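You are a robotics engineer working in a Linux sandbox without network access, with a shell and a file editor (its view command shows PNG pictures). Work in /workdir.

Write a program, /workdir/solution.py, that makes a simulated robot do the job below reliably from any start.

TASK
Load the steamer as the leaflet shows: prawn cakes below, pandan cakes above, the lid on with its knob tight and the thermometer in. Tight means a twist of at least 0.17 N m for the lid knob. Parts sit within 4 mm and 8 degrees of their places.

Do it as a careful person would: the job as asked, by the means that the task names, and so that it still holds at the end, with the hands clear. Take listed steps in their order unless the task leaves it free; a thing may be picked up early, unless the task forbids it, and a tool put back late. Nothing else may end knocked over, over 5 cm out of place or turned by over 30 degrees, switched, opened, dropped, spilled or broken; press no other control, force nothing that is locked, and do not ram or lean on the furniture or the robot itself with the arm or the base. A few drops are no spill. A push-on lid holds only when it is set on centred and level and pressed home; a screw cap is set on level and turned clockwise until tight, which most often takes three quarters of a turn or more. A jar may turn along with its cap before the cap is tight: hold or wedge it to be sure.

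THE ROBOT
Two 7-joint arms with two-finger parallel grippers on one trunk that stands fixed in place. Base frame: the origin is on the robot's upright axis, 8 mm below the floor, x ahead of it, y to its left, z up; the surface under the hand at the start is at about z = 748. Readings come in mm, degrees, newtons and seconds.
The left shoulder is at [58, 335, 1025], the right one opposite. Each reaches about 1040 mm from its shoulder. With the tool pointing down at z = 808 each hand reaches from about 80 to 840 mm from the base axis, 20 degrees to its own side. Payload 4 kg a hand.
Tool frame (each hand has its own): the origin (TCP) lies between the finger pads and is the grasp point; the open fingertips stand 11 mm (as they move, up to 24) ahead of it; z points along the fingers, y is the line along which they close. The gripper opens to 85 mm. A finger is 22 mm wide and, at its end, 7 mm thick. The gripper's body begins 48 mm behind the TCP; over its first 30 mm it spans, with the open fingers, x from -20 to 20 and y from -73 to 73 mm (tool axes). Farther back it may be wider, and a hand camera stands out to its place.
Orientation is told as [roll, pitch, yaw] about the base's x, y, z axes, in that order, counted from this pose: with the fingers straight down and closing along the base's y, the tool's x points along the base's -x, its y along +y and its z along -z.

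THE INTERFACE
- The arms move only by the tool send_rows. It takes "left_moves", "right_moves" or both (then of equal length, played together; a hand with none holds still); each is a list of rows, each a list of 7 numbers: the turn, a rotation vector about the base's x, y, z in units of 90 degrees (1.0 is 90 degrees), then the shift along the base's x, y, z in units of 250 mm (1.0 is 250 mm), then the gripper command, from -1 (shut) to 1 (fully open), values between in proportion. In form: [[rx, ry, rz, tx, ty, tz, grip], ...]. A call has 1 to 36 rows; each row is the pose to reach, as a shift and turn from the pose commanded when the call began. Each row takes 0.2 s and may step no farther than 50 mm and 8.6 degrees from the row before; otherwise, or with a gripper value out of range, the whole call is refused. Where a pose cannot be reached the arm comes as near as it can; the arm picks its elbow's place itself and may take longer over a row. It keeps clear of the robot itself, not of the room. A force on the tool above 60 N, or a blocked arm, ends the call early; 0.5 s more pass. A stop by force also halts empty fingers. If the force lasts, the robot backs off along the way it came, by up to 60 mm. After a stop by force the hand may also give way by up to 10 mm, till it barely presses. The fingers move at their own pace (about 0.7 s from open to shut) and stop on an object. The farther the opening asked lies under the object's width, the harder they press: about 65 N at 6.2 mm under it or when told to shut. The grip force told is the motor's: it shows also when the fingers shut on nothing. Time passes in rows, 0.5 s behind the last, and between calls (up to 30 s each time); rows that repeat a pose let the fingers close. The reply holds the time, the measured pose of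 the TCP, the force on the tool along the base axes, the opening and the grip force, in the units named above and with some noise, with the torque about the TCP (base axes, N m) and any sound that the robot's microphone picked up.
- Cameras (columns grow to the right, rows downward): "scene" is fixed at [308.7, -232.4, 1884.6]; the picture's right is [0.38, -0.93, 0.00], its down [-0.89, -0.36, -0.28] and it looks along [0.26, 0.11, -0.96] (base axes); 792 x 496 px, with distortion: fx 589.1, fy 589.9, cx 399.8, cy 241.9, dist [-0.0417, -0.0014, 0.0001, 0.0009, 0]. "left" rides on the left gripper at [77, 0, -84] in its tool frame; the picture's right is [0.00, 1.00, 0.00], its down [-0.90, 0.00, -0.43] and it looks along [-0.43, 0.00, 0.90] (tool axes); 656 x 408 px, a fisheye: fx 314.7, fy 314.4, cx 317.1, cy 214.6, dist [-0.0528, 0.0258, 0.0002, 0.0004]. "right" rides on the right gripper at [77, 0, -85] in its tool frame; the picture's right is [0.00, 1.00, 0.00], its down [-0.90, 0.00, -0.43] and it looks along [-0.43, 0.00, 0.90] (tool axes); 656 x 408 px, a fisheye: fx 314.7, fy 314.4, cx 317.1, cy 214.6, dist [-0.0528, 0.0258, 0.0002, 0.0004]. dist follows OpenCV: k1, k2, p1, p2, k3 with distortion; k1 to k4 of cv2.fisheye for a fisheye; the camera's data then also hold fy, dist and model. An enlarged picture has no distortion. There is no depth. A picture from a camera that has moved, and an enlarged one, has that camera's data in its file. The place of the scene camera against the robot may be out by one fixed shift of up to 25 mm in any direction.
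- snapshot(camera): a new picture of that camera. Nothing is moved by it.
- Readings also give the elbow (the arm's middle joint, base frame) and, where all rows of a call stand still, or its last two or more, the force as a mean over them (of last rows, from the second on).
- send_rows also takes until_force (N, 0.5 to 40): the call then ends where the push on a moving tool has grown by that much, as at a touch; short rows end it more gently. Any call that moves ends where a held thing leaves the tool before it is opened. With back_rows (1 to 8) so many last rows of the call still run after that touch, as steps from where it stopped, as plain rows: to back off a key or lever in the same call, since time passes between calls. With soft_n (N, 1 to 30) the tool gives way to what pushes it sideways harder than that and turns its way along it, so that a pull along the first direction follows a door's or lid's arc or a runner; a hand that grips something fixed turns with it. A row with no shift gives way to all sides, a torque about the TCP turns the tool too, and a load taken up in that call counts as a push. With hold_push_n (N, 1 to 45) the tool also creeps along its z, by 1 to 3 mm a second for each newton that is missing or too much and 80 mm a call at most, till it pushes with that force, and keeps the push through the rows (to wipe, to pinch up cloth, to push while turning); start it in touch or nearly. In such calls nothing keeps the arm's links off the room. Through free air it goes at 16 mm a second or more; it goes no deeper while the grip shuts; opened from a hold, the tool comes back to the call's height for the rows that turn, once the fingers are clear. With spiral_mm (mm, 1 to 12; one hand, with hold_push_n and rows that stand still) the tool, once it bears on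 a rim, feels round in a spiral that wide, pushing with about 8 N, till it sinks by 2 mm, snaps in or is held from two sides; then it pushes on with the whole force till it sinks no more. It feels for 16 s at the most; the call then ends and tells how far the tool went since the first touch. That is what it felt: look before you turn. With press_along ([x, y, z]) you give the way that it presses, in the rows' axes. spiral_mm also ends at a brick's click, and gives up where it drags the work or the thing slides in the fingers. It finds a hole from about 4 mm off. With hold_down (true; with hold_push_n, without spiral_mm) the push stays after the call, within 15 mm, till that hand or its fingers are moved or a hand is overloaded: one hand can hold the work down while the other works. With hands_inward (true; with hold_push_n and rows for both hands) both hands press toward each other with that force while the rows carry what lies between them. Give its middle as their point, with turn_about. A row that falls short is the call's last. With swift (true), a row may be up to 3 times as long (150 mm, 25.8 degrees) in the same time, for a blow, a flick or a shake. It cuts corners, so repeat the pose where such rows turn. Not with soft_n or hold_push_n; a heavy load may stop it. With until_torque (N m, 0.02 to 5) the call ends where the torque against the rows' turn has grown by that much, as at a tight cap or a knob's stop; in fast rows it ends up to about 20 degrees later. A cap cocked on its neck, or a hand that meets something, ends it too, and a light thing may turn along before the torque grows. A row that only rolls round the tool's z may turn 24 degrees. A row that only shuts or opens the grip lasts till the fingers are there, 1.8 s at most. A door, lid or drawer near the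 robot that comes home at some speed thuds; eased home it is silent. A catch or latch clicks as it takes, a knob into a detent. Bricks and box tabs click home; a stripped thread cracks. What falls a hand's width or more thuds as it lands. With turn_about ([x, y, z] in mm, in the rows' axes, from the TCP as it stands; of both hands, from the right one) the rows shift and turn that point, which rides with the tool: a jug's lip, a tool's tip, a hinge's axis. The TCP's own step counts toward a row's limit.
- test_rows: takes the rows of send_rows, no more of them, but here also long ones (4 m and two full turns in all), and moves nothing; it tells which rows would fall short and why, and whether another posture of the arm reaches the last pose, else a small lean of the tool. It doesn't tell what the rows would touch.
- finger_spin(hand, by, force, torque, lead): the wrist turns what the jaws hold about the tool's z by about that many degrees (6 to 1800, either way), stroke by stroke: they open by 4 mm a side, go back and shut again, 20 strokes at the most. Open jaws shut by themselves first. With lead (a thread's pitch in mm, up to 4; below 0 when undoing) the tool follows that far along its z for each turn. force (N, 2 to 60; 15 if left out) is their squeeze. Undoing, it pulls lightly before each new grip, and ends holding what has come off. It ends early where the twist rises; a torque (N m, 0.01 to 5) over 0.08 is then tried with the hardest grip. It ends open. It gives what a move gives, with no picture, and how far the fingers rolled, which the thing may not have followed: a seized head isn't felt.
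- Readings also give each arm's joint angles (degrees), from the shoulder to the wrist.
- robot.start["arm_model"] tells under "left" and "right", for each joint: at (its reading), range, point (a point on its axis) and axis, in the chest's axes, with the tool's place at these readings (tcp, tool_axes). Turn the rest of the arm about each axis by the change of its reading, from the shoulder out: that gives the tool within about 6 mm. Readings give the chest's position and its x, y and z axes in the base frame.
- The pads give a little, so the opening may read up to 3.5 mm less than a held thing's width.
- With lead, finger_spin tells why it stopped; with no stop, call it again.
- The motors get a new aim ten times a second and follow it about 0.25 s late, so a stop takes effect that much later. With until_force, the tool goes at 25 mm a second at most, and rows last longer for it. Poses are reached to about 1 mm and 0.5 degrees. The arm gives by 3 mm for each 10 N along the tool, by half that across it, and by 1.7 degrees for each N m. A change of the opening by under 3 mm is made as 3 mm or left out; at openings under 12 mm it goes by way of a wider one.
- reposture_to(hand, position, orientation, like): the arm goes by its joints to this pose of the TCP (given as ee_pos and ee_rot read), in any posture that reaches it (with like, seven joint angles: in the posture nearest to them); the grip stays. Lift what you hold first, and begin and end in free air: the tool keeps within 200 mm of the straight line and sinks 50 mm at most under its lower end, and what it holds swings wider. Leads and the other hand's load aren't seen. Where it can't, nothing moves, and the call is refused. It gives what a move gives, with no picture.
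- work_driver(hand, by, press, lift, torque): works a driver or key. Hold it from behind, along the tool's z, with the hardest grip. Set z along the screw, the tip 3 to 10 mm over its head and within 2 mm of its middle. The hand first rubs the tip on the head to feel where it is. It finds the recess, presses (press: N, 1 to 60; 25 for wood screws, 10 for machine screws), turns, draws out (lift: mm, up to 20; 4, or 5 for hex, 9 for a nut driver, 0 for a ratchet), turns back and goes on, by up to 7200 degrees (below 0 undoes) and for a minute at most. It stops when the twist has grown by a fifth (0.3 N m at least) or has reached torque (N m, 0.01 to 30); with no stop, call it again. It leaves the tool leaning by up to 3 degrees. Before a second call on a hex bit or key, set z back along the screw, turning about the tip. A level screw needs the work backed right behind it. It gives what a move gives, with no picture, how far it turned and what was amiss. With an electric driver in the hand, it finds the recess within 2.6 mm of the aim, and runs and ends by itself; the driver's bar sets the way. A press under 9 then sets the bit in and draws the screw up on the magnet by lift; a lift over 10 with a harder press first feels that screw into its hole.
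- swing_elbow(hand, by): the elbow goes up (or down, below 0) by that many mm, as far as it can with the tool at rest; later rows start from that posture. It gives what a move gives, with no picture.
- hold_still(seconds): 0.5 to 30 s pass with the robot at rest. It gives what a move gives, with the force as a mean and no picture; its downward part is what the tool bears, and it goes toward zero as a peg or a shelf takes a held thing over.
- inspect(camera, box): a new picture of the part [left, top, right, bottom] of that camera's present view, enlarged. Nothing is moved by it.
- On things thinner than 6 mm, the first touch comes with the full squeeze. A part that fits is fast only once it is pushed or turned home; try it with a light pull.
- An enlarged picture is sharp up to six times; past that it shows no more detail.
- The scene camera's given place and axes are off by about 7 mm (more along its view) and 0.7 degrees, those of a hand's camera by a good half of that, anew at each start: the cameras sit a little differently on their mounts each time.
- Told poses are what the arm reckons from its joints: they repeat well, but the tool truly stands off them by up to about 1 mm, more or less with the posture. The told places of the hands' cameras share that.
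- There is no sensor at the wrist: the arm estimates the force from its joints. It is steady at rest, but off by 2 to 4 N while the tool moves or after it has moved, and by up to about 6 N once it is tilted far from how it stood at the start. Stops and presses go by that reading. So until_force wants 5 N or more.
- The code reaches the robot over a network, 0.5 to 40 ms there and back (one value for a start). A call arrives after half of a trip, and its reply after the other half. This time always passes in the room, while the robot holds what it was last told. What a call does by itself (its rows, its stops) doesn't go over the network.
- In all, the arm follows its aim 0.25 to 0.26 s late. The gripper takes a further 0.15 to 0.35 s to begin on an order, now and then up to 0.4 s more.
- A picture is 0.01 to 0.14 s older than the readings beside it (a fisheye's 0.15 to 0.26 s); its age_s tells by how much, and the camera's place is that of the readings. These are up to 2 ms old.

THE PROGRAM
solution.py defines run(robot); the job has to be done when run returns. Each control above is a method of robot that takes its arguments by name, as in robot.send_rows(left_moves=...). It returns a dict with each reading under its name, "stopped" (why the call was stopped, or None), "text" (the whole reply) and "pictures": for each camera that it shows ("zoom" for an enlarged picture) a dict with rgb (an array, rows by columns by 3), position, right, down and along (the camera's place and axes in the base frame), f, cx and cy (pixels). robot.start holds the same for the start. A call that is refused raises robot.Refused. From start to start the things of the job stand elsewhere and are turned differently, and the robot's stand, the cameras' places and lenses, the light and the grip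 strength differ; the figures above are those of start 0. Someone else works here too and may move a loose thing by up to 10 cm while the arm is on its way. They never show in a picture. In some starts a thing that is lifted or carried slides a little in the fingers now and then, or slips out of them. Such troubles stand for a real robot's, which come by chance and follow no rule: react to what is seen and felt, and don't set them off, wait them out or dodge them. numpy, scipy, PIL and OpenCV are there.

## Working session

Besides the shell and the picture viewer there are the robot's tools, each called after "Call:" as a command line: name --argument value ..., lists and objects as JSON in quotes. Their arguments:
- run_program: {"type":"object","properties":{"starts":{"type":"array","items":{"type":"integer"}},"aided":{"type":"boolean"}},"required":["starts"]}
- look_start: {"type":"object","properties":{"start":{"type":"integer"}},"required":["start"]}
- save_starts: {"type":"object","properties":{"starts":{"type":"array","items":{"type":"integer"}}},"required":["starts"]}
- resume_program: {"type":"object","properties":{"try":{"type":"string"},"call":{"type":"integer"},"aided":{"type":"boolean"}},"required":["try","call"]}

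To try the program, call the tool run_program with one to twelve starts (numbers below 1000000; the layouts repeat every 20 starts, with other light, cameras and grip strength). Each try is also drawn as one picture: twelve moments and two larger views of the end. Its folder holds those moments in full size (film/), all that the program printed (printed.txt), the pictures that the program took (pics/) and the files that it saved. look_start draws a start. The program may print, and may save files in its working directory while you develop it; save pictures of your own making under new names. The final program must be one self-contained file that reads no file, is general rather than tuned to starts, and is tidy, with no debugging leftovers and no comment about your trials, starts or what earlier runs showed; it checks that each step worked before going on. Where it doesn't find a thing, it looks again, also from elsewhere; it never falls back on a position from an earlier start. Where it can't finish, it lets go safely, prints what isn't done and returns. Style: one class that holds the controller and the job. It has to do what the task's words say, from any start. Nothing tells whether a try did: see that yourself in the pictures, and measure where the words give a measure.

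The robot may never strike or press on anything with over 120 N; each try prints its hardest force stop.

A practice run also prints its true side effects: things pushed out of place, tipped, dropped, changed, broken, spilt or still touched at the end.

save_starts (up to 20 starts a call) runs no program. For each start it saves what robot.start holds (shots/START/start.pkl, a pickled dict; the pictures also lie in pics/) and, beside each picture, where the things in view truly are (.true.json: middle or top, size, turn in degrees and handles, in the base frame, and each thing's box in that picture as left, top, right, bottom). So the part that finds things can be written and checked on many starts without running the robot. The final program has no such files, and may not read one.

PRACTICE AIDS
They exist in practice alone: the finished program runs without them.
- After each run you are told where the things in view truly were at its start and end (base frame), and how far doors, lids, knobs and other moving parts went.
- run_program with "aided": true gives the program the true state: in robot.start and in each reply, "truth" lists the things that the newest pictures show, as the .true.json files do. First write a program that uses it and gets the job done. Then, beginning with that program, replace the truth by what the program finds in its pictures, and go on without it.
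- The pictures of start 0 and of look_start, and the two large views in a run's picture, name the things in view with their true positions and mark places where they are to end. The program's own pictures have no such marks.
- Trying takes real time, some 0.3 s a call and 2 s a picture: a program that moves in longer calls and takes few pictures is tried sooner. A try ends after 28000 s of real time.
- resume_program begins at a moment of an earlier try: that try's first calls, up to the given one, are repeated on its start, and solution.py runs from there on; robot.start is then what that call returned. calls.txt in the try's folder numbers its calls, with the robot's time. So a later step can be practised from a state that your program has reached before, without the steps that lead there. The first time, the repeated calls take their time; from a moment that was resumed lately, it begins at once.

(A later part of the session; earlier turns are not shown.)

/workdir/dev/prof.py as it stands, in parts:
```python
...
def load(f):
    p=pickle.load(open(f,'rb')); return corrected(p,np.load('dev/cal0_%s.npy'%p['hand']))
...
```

View /workdir/start0/pics/000_scene.png

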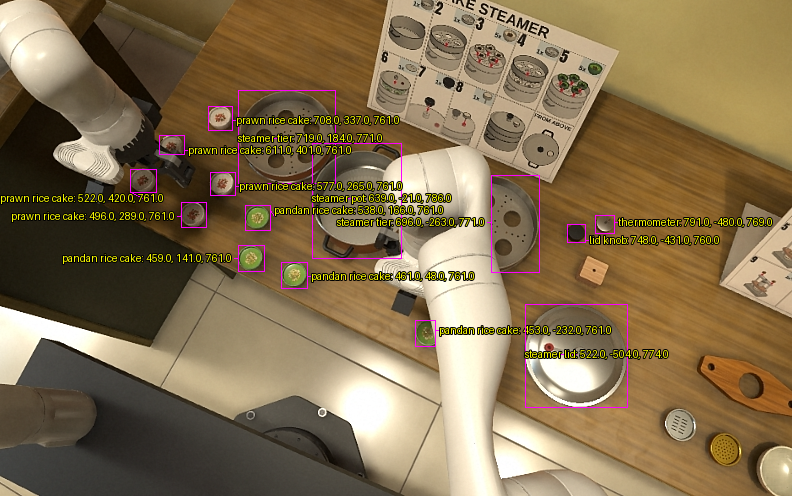

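```bash
cd /workdir && cat dev/cal0.py dev/cal1.py dev/e6.py; ls shots/0 shots/0/pics; ls runs/005_start0 runs/006_start4 | head -120
```

```text
import sys; sys.path.insert(0,'dev')
from base import *
from scipy.optimize import least_squares
np.set_printoptions(precision=2,suppress=True,linewidth=200)
def ray(pic,u):
    u=np.asarray(u,float); return pic['along']+((u[...,0:1]-pic['cx'])*pic['right']+(u[...,1:2]-pic['cy'])*pic['down'])/pic['f']
def onplane(pic,u,z):
    d=ray(pic,u); return pic['position']+d*(z-pic['position'][2])/d[...,2:3]
def topmap(pic,c,z,half,res):
    g=np.arange(-half,half+1e-6,res); X,Y=np.meshgrid(c[0]+g,c[1]+g)
    u=project(pic,np.stack([X,Y,np.full_like(X,z)],-1)).astype(np.float32)
    return cv2.remap(pic['rgb'],u[...,0],u[...,1],cv2.INTER_CUBIC),g
def dots(pic,c,z):
    m,g=topmap(pic,c,z,95,0.25); L=np.log(m.astype(np.float32).mean(2)+8)
    r=cv2.GaussianBlur(L,(0,0),9)-cv2.GaussianBlur(L,(0,0),4.5)
    pk=(r==cv2.dilate(r,np.ones((21,21))))&(r>0.2); out=[]
    for y,x in zip(*np.nonzero(pk)):
        if min(x,y)<14 or max(x,y)>len(g)-15: continue
        w=np.exp(L[y-13:y+14,x-13:x+14]); b=np.median(np.r_[w[0],w[-1],w[:,0],w[:,-1]]); k=np.clip((b-w)/(b-w.min())*4-1.5,0,1)
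        if not np.r_[k[0],k[-1],k[:,0],k[:,-1]].max()<=0: continue
        yy,xx=np.mgrid[-13:14,-13:14]
        out.append([c[0]+g[x]+.25*(k*xx).sum()/k.sum(),c[1]+g[y]+.25*(k*yy).sum()/k.sum(),z,np.sqrt(k.sum()/np.pi)/4])
    return np.array(out)
def corrected(pic,x):
    A=np.stack([pic['right'],pic['down'],pic['along']],1); Bm=A@rotv(x[3:6])
    return dict(pic,position=pic['position']+A@x[:3],right=Bm[:,0],down=Bm[:,1],along=Bm[:,2])
if __name__=='__main__':
  for h,c in(('left',[719,184]),('right',[696,-263])):
    pics=[pickle.load(open('runs/005_start0/cal_%s%d.pkl'%(h,i),'rb')) for i in range(6)]
    D=[dots(p,c,758) for p in pics]; print([len(d) for d in D],np.median(D[0][:,3]))
    ref=max(D,key=len)[:,:3]; obs=[]
    for p,d in zip(pics,D):
        d=d[:,:3]; df=(d[:,None]-ref[None]).reshape(-1,3); df=df[np.linalg.norm(df,axis=1)<16]
        sh=df[np.argmax((np.linalg.norm(df[:,None]-df[None],axis=2)<2).sum(1))]
        dd=np.linalg.norm(d[:,None]-sh-ref[None],axis=2); ok=dd.min(1)<3.5
        obs.append((dd.argmin(1)[ok],project(p,d[ok])))
    def res(x):
        P=np.c_[x[7:].reshape(-1,2),np.full(len(ref),x[6])]
        return [(onplane(corrected(p,x),u,x[6])-P[i])[:,:2] for p,(i,u) in zip(pics,obs)]
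    s=least_squares(lambda x:np.concatenate(res(x)).ravel(),np.r_[np.zeros(6),758,ref[:,:2].ravel()],loss='soft_l1',f_scale=.5)
    print(h,s.x[:7]); 
    for r in res(s.x): print(len(r),r.mean(0),r.std(0))
    P=s.x[7:].reshape(-1,2); c0=P[np.argmin(np.linalg.norm(P-c,axis=1))]; print(c0); P=P-c0
    yaw=-94 if h=='left' else -105
    print(sorted((round(float(np.hypot(*p)),1),round(float((np.degrees(np.arctan2(p[1],p[0]))-yaw)%360),1)) for p in P))
    np.save('dev/cal0_%s.npy'%h,s.x[:6])
from cal0 import *
pat=[(0,0)]+[(10,60*i) for i in range(6)]+[(20,36*i) for i in range(10)]+[(r,18+72*i+d) for i in range(5) for r,d in((40,0),(52,0),(64,0),(76,-4.58),(76,4.58))]
pat=np.array([[r*np.cos(np.radians(a)),r*np.sin(np.radians(a)),0] for r,a in pat])
for h,c,yaw in(('left',[719,184],-94),('right',[696,-263],-105)):
    pics=[pickle.load(open('runs/005_start0/cal_%s%d.pkl'%(h,i),'rb')) for i in range(6)]
    D=[dots(p,c,758) for p in pics]
    ref=pat@rotv([0,0,yaw]).T+[*c,758]; obs=[]
    for p,d in zip(pics,D):
        d=d[:,:3]; df=(d[:,None]-ref[None]).reshape(-1,3); df=df[np.linalg.norm(df,axis=1)<16]
        sh=df[np.argmax((np.linalg.norm(df[:,None]-df[None],axis=2)<2).sum(1))]
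        dd=np.linalg.norm(d[:,None]-sh-ref[None],axis=2); ok=dd.min(1)<3.5
        obs.append((dd.argmin(1)[ok],project(p,d[ok])))
    for use in([0,1,2,3,4,5],[0,2,4],[1,3,4],[1,5,3],[1,4]):
        def res(x):
            P=pat@rotv([0,0,x[9]]).T+x[6:9]
            return [(onplane(corrected(pics[k],x),obs[k][1],x[8])-P[obs[k][0]])[:,:2] for k in use]
        s=least_squares(lambda x:np.concatenate(res(x)).ravel(),np.r_[np.zeros(6),c,758,yaw],loss='soft_l1',f_scale=.5)
        print(h,use,s.x,np.std(s.fun))
        if len(use)==6: np.save('dev/cal0_%s.npy'%h,s.x[:6]); print([ (r.mean(0),r.std(0)) for r in res(s.x)])
def run(robot):
    b=B(robot); h='right'; b.g[h]=-1; z0=736.3
    def sh(): b.show('therm')
    def rel(d=(0,0,0),n=1,hold=0,w=None,tag='',h='right',**kw):
        if w is not None: b.g[h]=w/42.5-1
        rows=[[0,0,0,*(np.array(d)*(i+1)/n/250),b.g[h]] for i in range(n)]
        return b.take(robot.send_rows(**{h+'_moves':rows+rows[-1:]*hold},**kw),h,tag)
    rel(Z*6,2); rel(w=48); rel(Z*80,3)
    c=np.array([496,-205,z0]); b.go(h,c+Z*250,-90,45,w=24)
    R=down(-90,45); p=c+Z*27-R@[0,0,19]
    b.move(h,p+Z*50,R); b.move(h,p,R,step=10); rel(w=0); sh(); rel(Z*50,3); sh(); b.snap(h,'a')
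    s=np.array([600,-300,z0]); R=down(-90,-45); p=s+[0,21,17]-R@[0,0,19]
    b.move(h,p+Z*60,R); b.move(h,p+Z*6,R,step=15); sh(); rel(-Z*10,10,until_force=5); sh(); b.snap('scene','b'); rel(w=20); sh(); rel(Z*90,4); sh()
    R=down(-90,56); p=s+Z*17-R@[-2,0,14]
    b.move(h,p+Z*70,R,w=55); sh(); b.zoom(h,s+Z*17,50,'c'); b.move(h,p,R,step=15); rel(w=28); sh(); rel(Z*200,6); sh(); P,R=b.pose(h); b.zoom(h,P+R@[5,0,20],40,'d')
    l=b.T('steamer lid')[0]; g=np.array([*l['centre'][:2],842.3+32])+56*u2(l['yaw'])
    R=down(-270,-34); p=g+Z*36-R@[-2,0,14]; b.go(h,p+Z*50,-270,-34); sh(); b.move(h,p+Z*4,R,hold=2); sh(); print(g);  P,R=b.pose(h); b.zoom(h,P+R@[10,0,30],45,'e')
    for i in range(6):
        rel(-Z*6,3,until_force=15); sh()
    P,R=b.pose(h); b.zoom(h,P+R@[10,0,30],45,'f')
    rel(w=48); sh(); rel(Z*60,3); b.go(h,g+Z*60,-180,0,w=14); b.zoom(h,g+Z*10,40,'g'); rel(-Z*30,15,until_force=6); sh()
    for i in range(3):
        rel(-Z*5,2); sh()
    rel(Z*80,3,w=85); sh(); b.zoom(h,g+Z*10,50,'h'); b.show('lid')
shots/0:
pics
start.pkl

shots/0/pics:
000_left.json
000_left.png
000_left.true.json
000_right.json
000_right.png
000_right.true.json
000_scene.json
000_scene.png
000_scene.true.json
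runs/005_start0:
boss15.pkl
boss15.png
boss55.pkl
boss55.png
cal_left0.pkl
cal_left0.png
cal_left1.pkl
cal_left1.png
cal_left2.pkl
cal_left2.png
cal_left3.pkl
cal_left3.png
cal_left4.pkl
cal_left4.png
cal_left5.pkl
cal_left5.png
cal_right0.pkl
cal_right0.png
cal_right1.pkl
cal_right1.png
cal_right2.pkl
cal_right2.png
cal_right3.pkl
cal_right3.png
cal_right4.pkl
cal_right4.png
cal_right5.pkl
cal_right5.png
calf_left0.pkl
calf_left0.png
calf_left1.pkl
calf_left1.png
calf_left2.pkl
calf_left2.png
calf_left3.pkl
calf_left3.png
calf_left4.pkl
calf_left4.png
calf_left5.pkl
calf_left5.png
calf_right0.pkl
calf_right0.png
calf_right1.pkl
calf_right1.png
calf_right2.pkl
calf_right2.png
calf_right3.pkl
calf_right3.png
calf_right4.pkl
calf_right4.png
calf_right5.pkl
calf_right5.png
calls.txt
cup15.pkl
cup15.png
cup55.pkl
cup55.png
film
film.png
held_tier.pkl
held_tier.png
held_tier2.pkl
held_tier2.png
knob15.pkl
knob15.png
knob55.pkl
knob55.png
lid15.pkl
lid15.png
lid55.pkl
lid55.png
pics
pot15.pkl
pot15.png
pot55.pkl
pot55.png
printed.txt
side_tier.pkl
side_tier.png
side_tier2.pkl
side_tier2.png
side_tier3.pkl
side_tier3.png
solution.py
th15.pkl
th15.png
th55.pkl
th55.png

runs/006_start4:
calls.txt
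film
film.png
hc00.pkl
hc00.png
hc04.pkl
hc04.png
hc10.pkl
hc10.png
hc14.pkl
hc14.png
hk.pkl
hk.png
hk2.pkl
hk2.png
hl.pkl
hl.png
hl2.pkl
hl2.png
ht0.pkl
ht0.png
ht1.pkl
ht1.png
loaded0.pkl
loaded0.png
loaded1.pkl
loaded1.png
pics
printed.txt
```

```bash
cd /workdir && cat dev/e3.py dev/e4.py dev/e5.py dev/mont.py; cat shots/0/pics/000_scene.true.json | head -60
```

```text
def run(robot):
    b=B(robot); T0=list(b.truth)
    pot=b.T('pot')[0]; z0=pot['foot_top_z'][0]; pc=np.array([*pot['centre'][:2],z0]); py=pot['yaw']
    park={'left':([450,380,z0+330],180),'right':([450,-380,z0+330],-180)}
    for h in park: b.go(h,np.array(park[h][0]),park[h][1])
    def near(n,p):
        t=b.T(n,p)[0]; print('   TRUE',t['name'],t['centre'],t['yaw'],t['tilt'],t['foot_top_z']); return t
    for lvl,(h,sg,kind) in enumerate((('left',1,'prawn'),('right',-1,'pandan'))):
        t=b.T('tier',[600,sg*300])[0]; c=np.array([*t['centre'][:2],z0]); foot=68+38*lvl
        g=c+[0,sg*94,48]
        b.go(h,g+Z*60,180,w=25); b.move(h,g); b.fine(h,g); b.move(h,w=0); b.move(h,d=Z*(foot+30),step=20); t=near('tier',c+Z*(foot+50))
        dy=(py-t['yaw']+36)%72-36; off=rotv(Z*dy)@(b.pose(h)[0]-t['centre'])
        b.go(h,pc+Z*(foot+23+30)+off,180+dy); b.fine(h,pc+Z*(foot+23+14)+off); b.snap(h,'ht%d'%lvl)
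        b.move(h,d=-Z*20,step=2,until_force=8); b.move(h,w=20); b.move(h,d=Z*70); t=near('tier',pc+Z*(foot+23))
        tc=np.array([*t['centre'][:2],t['foot_top_z'][0]])
        cups=sorted([x for x in T0 if kind in x['name']],key=lambda x:-sg*x['centre'][1])
        for i,cup in enumerate(cups):
            h2='left' if cup['centre'][1]>pc[1] else 'right'
            if h2!=h: b.go(h,np.array(park[h][0]),park[h][1]); h=h2
            a=t['yaw']+54+72*i; hole=tc+53*u2(a); yaw=(a-90)%180+90
            c=np.array([*cup['centre'][:2],z0]); g=c+Z*(26+20-11)
            b.go(h,c+Z*(foot+110),yaw,w=70); b.move(h,g+Z*40); b.move(h,g,step=15); b.move(h,w=45); b.move(h,c+Z*(foot+110)); tt=near(kind,c+Z*(foot+80))
            off=b.pose(h)[0]-tt['centre']
            b.move(h,hole+Z*110); b.move(h,hole+Z*(13+13+8)+off,step=15,hold=1)
            if i in(0,4): b.snap(h,'hc%d%d'%(lvl,i))
            b.move(h,d=-Z*18,step=2,until_force=6); near(kind,hole+Z*25); b.move(h,w=54); b.move(h,hole+Z*110); near(kind,hole+Z*25); print('   hole',hole)
        b.snap(h,'loaded%d'%lvl)
        b.go(h,np.array(park[h][0]),park[h][1])
    h='right'; t=[x for x in T0 if 'steamer lid' in x['name']][0]; c=np.array([*t['centre'][:2],z0]); dy=(py-t['yaw']+180)%360-180
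    g=c+Z*(25+23); b.go(h,c+Z*200,-180-dy/2,w=45); b.move(h,g+Z*30); b.move(h,g,step=10); b.fine(h,g); b.move(h,w=0); b.move(h,d=Z*180); t=near('steamer lid',c); b.snap(h,'hl')
    b.go(h,pc+Z*(48+180),-180+dy/2); b.fine(h,pc+Z*(48+144+14)); b.snap(h,'hl2'); b.move(h,d=-Z*20,step=2,until_force=8); b.move(h,w=45); b.move(h,d=Z*70); t=near('steamer lid',c)
    lc=np.array([*t['centre'][:2],t['foot_top_z'][0]])
    t=[x for x in T0 if 'knob' in x['name']][0]; c=np.array([*t['centre'][:2],z0]); g=c+Z*(9+22)
    b.go(h,c+Z*250,-180,w=60); b.move(h,g+Z*30); b.move(h,g,step=10); b.fine(h,g); b.move(h,w=28); b.move(h,c+Z*260); t=near('knob',c); b.snap(h,'hk')
    off=b.pose(h)[0]-t['centre']; b.move(h,lc+Z*(52+12+20)+off); b.fine(h,lc+Z*(52+12+4)+off); b.snap(h,'hk2'); near('knob',c)
def run(robot):
    b=B(robot); h='right'; b.g[h]=-1
    r=robot.test_rows(right_moves=[[0,0,0,0,0,0.2,1],[0,0,1.9,0,0,0.2,1],[0,0,2.9,0,0,0.2,1]]); print({k:v for k,v in r.items() if k!='truth'})
    r=robot.test_rows(right_moves=[[0,0,0,0,0,0.2,1]]); print({k:v for k,v in r.items() if k!='truth'})
    r=robot.test_rows(right_moves=[[0,0,0,2,0,0.2,1]]); print({k:v for k,v in r.items() if k!='truth'})
    def sh(): print('    ',[(t['name'][-4:],t['centre'],t['yaw']) for t in b.truth if 'cake' not in t['name'] and 'pot' not in t['name'] and abs(t['centre'][1]+29)<20])
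    def rel(a=0,dz=0,n=1,hold=0,w=None,tag='',**kw):
        if w is not None: b.g[h]=w/42.5-1
        rows=[[0,0,-(i+1)*a/n/90,0,0,dz*(i+1)/n/250,b.g[h]] for i in range(n)]
        return b.take(robot.send_rows(right_moves=rows+rows[-1:]*hold,**kw),h,tag)
    rel(dz=-16,n=16,until_force=6); sh()
    rel(dz=-2,hold=3); rel(72,-.2,8,tag='turn'); sh(); rel(dz=2,hold=2)
    for k in range(9):
        rel(w=48); rel(-180,0,18,tag='back'); rel(w=0); rel(dz=-6,n=2,hold=2,tag='push')
        if k<6: rel(180,-.5,15,tag='turn'); sh()
        else:
            r=rel(180,-.5,36,until_torque=0.35,tag='turn'); sh()
            if r['stopped']: break
        rel(dz=6,n=2,hold=2,tag='unload')
    for j in range(14):
        if j==7: rel(dz=-6,n=2)
        rel(3,0,3,tag='turn'); sh()
def run(robot):
    b=B(robot); h='right'; b.g[h]=-1
    def sh():
        k=b.T('knob')[0]; l=b.T('steamer lid')[0]; print('     rel',(k['yaw']-l['yaw']+180)%360-180,l['centre'],l['yaw'],k['centre'],b.r['left_contact_force'])
    def rel(a=0,dz=0,n=1,hold=0,w=None,tag='',h='right',**kw):
        if w is not None: b.g[h]=w/42.5-1
        rows=[[0,0,-(i+1)*a/n/90,0,0,dz*(i+1)/n/250,b.g[h]] for i in range(n)]
        return b.take(robot.send_rows(**{h+'_moves':rows+rows[-1:]*hold},**kw),h,tag)
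    rel(dz=6,n=2); rel(w=48); rel(-225,0,23)
    P=np.array([565,-29+65,842+20.5]); R=down(270,-50); tip=R@[10,0,23]
    b.go('left',P-tip+[0,120,60],270,-50); b.move('left',P-tip+[0,0,12],w=14); print(b.r['left_joint angles'])
    rel(dz=-20,n=10,h='left',until_force=6); rel(dz=-10,n=3,h='left'); sh(); b.snap('scene','s'); b.snap('left','l')
    rel(w=0)
    for j in range(30):
        rel(5,0,2,tag='turn'); sh()
import sys,cv2,numpy as np,os
def mont(files,out,cols=3,w=528):
    ims=[]
    for f in files:
        im=cv2.imread(f) if isinstance(f,str) else f
        im=cv2.resize(im,(w,int(im.shape[0]*w/im.shape[1])),interpolation=cv2.INTER_AREA)
        if isinstance(f,str): cv2.putText(im,os.path.basename(f)[:-4],(3,14),0,0.5,(0,255,255),1)
        ims.append(im)
    h=max(i.shape[0] for i in ims); rows=(len(ims)+cols-1)//cols
    M=np.zeros((rows*h,cols*w,3),np.uint8)
    for i,im in enumerate(ims): M[i//cols*h:i//cols*h+im.shape[0],i%cols*w:i%cols*w+w]=im
    cv2.imwrite(out,M)
if __name__=='__main__': mont(sys.argv[3:],'/workdir/pics/a.png',int(sys.argv[1]),int(sys.argv[2]))
{"time_s": 0.0, "things": [{"name": "steamer pot", "centre": [639.0, -21.0, 786.0], "size": [193.0, 251.0, 76.0], "yaw": -94.0, "tilt": 0, "foot_top_z": [748.0, 824.0], "box": [312, 143, 401, 258]}, {"name": "steamer tier", "centre": [719.0, 184.0, 771.0], "size": [193.0, 193.0, 46.0], "yaw": -94.0, "tilt": 0, "foot_top_z": [748.0, 794.0], "box": [238, 90, 335, 183]}, {"name": "prawn rice cake", "centre": [496.0, 289.0, 761.0], "size": [48.0, 48.0, 26.0], "yaw": -134.0, "tilt": 0, "foot_top_z": [748.0, 774.0], "box": [181, 202, 206, 227]}, {"name": "prawn rice cake", "centre": [708.0, 337.0, 761.0], "size": [48.0, 48.0, 26.0], "yaw": -176.0, "tilt": 0, "foot_top_z": [748.0, 774.0], "box": [208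, 106, 232, 130]}, {"name": "prawn rice cake", "centre": [522.0, 420.0, 761.0], "size": [48.0, 48.0, 26.0], "yaw": -156.0, "tilt": 0, "foot_top_z": [748.0, 774.0], "box": [130, 169, 156, 192]}, {"name": "prawn rice cake", "centre": [577.0, 265.0, 761.0], "size": [48.0, 48.0, 26.0], "yaw": -107.0, "tilt": 0, "foot_top_z": [748.0, 774.0], "box": [210, 172, 235, 195]}, {"name": "prawn rice cake", "centre": [611.0, 401.0, 761.0], "size": [48.0, 48.0, 26.0], "yaw": 155.0, "tilt": 0, "foot_top_z": [748.0, 774.0], "box": [159, 135, 184, 154]}, {"name": "steamer tier", "centre": [696.0, -263.0, 771.0], "size": [193.0, 193.0, 46.0], "yaw": -105.0, "tilt": 0, "foot_top_z": [748.0, 794.0], "box": [491, 175, 539, 272]}, {"name": "pandan rice cake", "centre": [461.0, 48.0, 761.0], "size": [48.0, 48.0, 26.0], "yaw": 47.0, "tilt": 0, "foot_top_z": [748.0, 774.0], "box": [281, 262, 307, 288]}, {"name": "pandan rice cake", "centre": [538.0, 166.0, 761.0], "size": [48.0, 48.0, 26.0], "yaw": -63.0, "tilt": 0, "foot_top_z": [748.0, 774.0], "box": [245, 205, 270, 230]}, {"name": "pandan rice cake", "centre": [459.0, 141.0, 761.0], "size": [48.0, 48.0, 26.0], "yaw": 2.0, "tilt": 0, "foot_top_z": [748.0, 774.0], "box": [238, 245, 264, 271]}, {"name": "pandan rice cake", "centre": [453.0, -232.0, 761.0], "size": [48.0, 48.0, 26.0], "yaw": -107.0, "tilt": 0, "foot_top_z": [748.0, 774.0], "box": [415, 320, 435, 346]}, {"name": "pandan rice cake", "centre": [536.0, -274.0, 761.0], "size": [48.0, 48.0, 26.0], "yaw": 101.0, "tilt": 0, "foot_top_z": [748.0, 774.0]}, {"name": "steamer lid", "centre": [522.0, -504.0, 774.0], "size": [192.0, 192.0, 52.0], "yaw": 101.0, "tilt": 0, "foot_top_z": [748.0, 800.0], "box": [525, 304, 627, 407]}, {"name": "thermometer", "centre": [791.0, -480.0, 769.0], "size":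 [34.0, 34.0, 42.0], "yaw": -79.0, "tilt": 180, "foot_top_z": [748.0, 790.0], "box": [595, 215, 614, 233]}, {"name": "lid knob", "centre": [748.0, -431.0, 760.0], "size": [35.0, 35.0, 24.0], "yaw": 15.0, "tilt": 0, "foot_top_z": [748.0, 772.0], "box": [567, 224, 585, 242]}]}
```

```bash
cd /workdir && R=runs/005_start0 && python3 dev/mont.py 4 400 $R/cal_left0.png $R/cal_left3.png $R/pot15.png $R/pot55.png $R/lid15.png $R/lid55.png $R/boss15.png $R/boss55.png $R/knob15.png $R/knob55.png $R/th15.png $R/th55.png $R/cup15.png $R/cup55.png $R/calf_left0.png $R/calf_right3.png
```

```text
(no output)
```

View /workdir/pics/a.png

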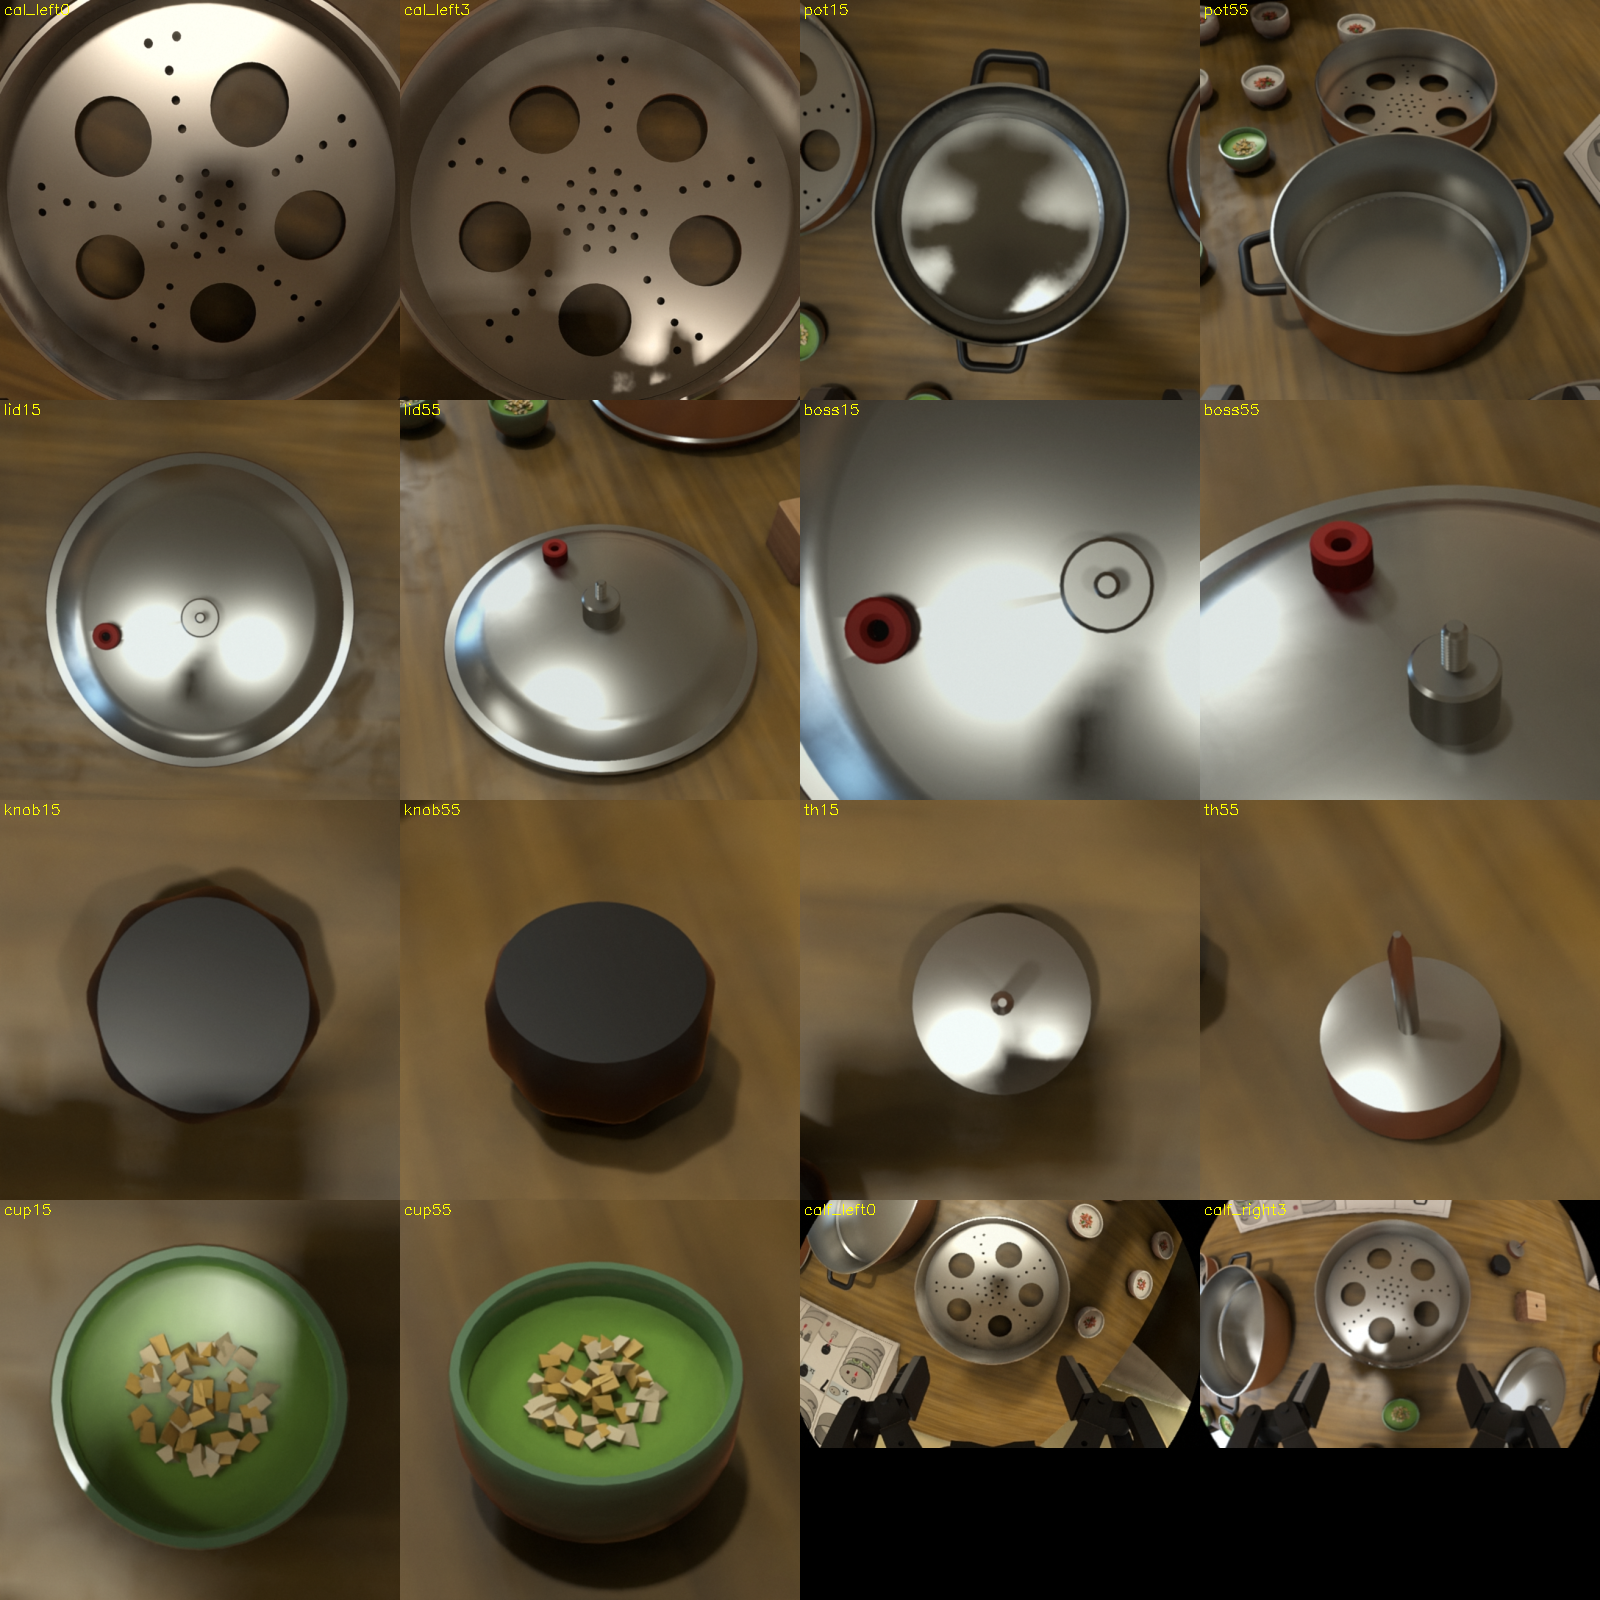

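```bash
cd /workdir && python3 - <<'E'
import json
for s in range(20):
    T={}
    for c in('scene','left','right'):
        try: L=json.load(open(f'shots/{s}/pics/000_{c}.true.json'))['things']
        except Exception as e: continue
        for t in L: T[(t['name'],tuple(t['centre']))]=t
    o=[]
    for n in('steamer pot','steamer lid','lid knob','thermometer','steamer tier'):
        for t in T.values():
            if t['name']==n: o.append('%s(%d,%d y%d%s)'%(n[-4:],*t['centre'][:2],t['yaw'],' t%d'%t['tilt'] if t['tilt'] else ''))
    print(s,*o)
E
python3 dev/mont.py 3 660 shots/{1,2,3,4,5,6,7,8,9,10,11,12}/pics/000_scene.png
```

```text
0  pot(639,-21 y-94)  lid(522,-504 y101) knob(748,-431 y15) eter(791,-480 y-79 t180) tier(719,184 y-94) tier(696,-263 y-105)
1  pot(549,-92 y-89)  lid(468,-559 y179) knob(741,-448 y-52) eter(652,-676 y143 t180) tier(674,254 y50) tier(625,-300 y-90)
2  pot(514,-71 y-88)  lid(455,-437 y-88) knob(580,-576 y25) eter(724,-459 y102 t62) tier(611,151 y-92) tier(644,-328 y-88)
3  pot(469,-3 y-87)  lid(380,-391 y-92) knob(713,-335 y-74) eter(365,-572 y39 t180) tier(538,226 y-90) tier(538,-240 y-92)
4  pot(565,-29 y-85)  lid(485,-501 y176) knob(643,-396 y-69) eter(496,-205 y-65 t180) tier(619,203 y-89) tier(626,-254 y-87)
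5  pot(575,46 y-88)  lid(520,-346 y-86) knob(894,-292 y56) eter(475,-214 y-115 t90) tier(714,267 y-86) tier(697,-199 y-83)
6  pot(515,9 y-90)  lid(436,-511 y-167) knob(392,-187 y75) eter(692,-412 y-12 t90) tier(621,226 y-88) tier(561,-233 y-90)
7  pot(551,-3 y-94)  lid(473,-402 y-97) knob(808,-356 y64) eter(687,-421 y-177 t180) tier(703,250 y-104) tier(666,-235 y-96)
8  pot(526,-107 y-92)  lid(455,-579 y-103) knob(372,-373 y-36) eter(624,-499 y150 t90) tier(650,151 y-107) tier(605,-335 y-92)
9  pot(606,-67 y-85)  lid(520,-466 y-84) knob(779,-549 y17) eter(862,-385 y-23 t90) tier(644,190 y-85) tier(692,-309 y-86)
10  pot(433,2 y96)  lid(463,-508 y180) knob(715,-496 y-126) eter(767,-341 y-43 t90) tier(581,265 y-86) tier(592,-206 y-80)
11  pot(498,5 y-92)  lid(409,-453 y10) knob(566,-490 y-61) eter(778,-275 y-53 t180) tier(597,260 y-93) tier(591,-220 y-85)
12  pot(584,-51 y-93)  lid(488,-477 y-92) knob(634,-410 y-153) eter(799,-486 y-133 t90) tier(703,163 y-7) tier(689,-273 y-90)
13  pot(540,28 y-94)  lid(492,-401 y-77) knob(675,-326 y-27) eter(834,-376 y-62 t62) tier(573,263 y-84) tier(616,-196 y-86)
14  pot(575,102 y-84)  lid(506,-341 y12) knob(801,-309 y111) eter(503,-186 y153 t62) tier(619,325 y92) tier(645,-107 y-85)
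15  pot(573,-40 y-85)  lid(547,-467 y-92) knob(773,-410 y-102) eter(872,-392 y-64 t62) tier(665,233 y-88) tier(673,-256 y-88)
16  pot(596,47 y-82)  lid(530,-445 y-79) knob(764,-483 y66) eter(844,-365 y177 t62) tier(658,269 y-87) tier(696,-186 y-85)
17  pot(563,-46 y-86)  lid(490,-453 y-85) knob(753,-395 y101) eter(669,-547 y73 t90) tier(581,193 y-86) tier(659,-269 y-87)
18  pot(456,-116 y-96)  lid(354,-462 y-91) knob(647,-515 y-149) eter(486,-644 y-61 t62) tier(541,96 y-94) tier(532,-363 y-91)
19  pot(528,-111 y-90)  lid(484,-491 y-95) knob(716,-503 y128) eter(599,-664 y-95 t62) tier(668,105 y-89) tier(634,-334 y-93)
```

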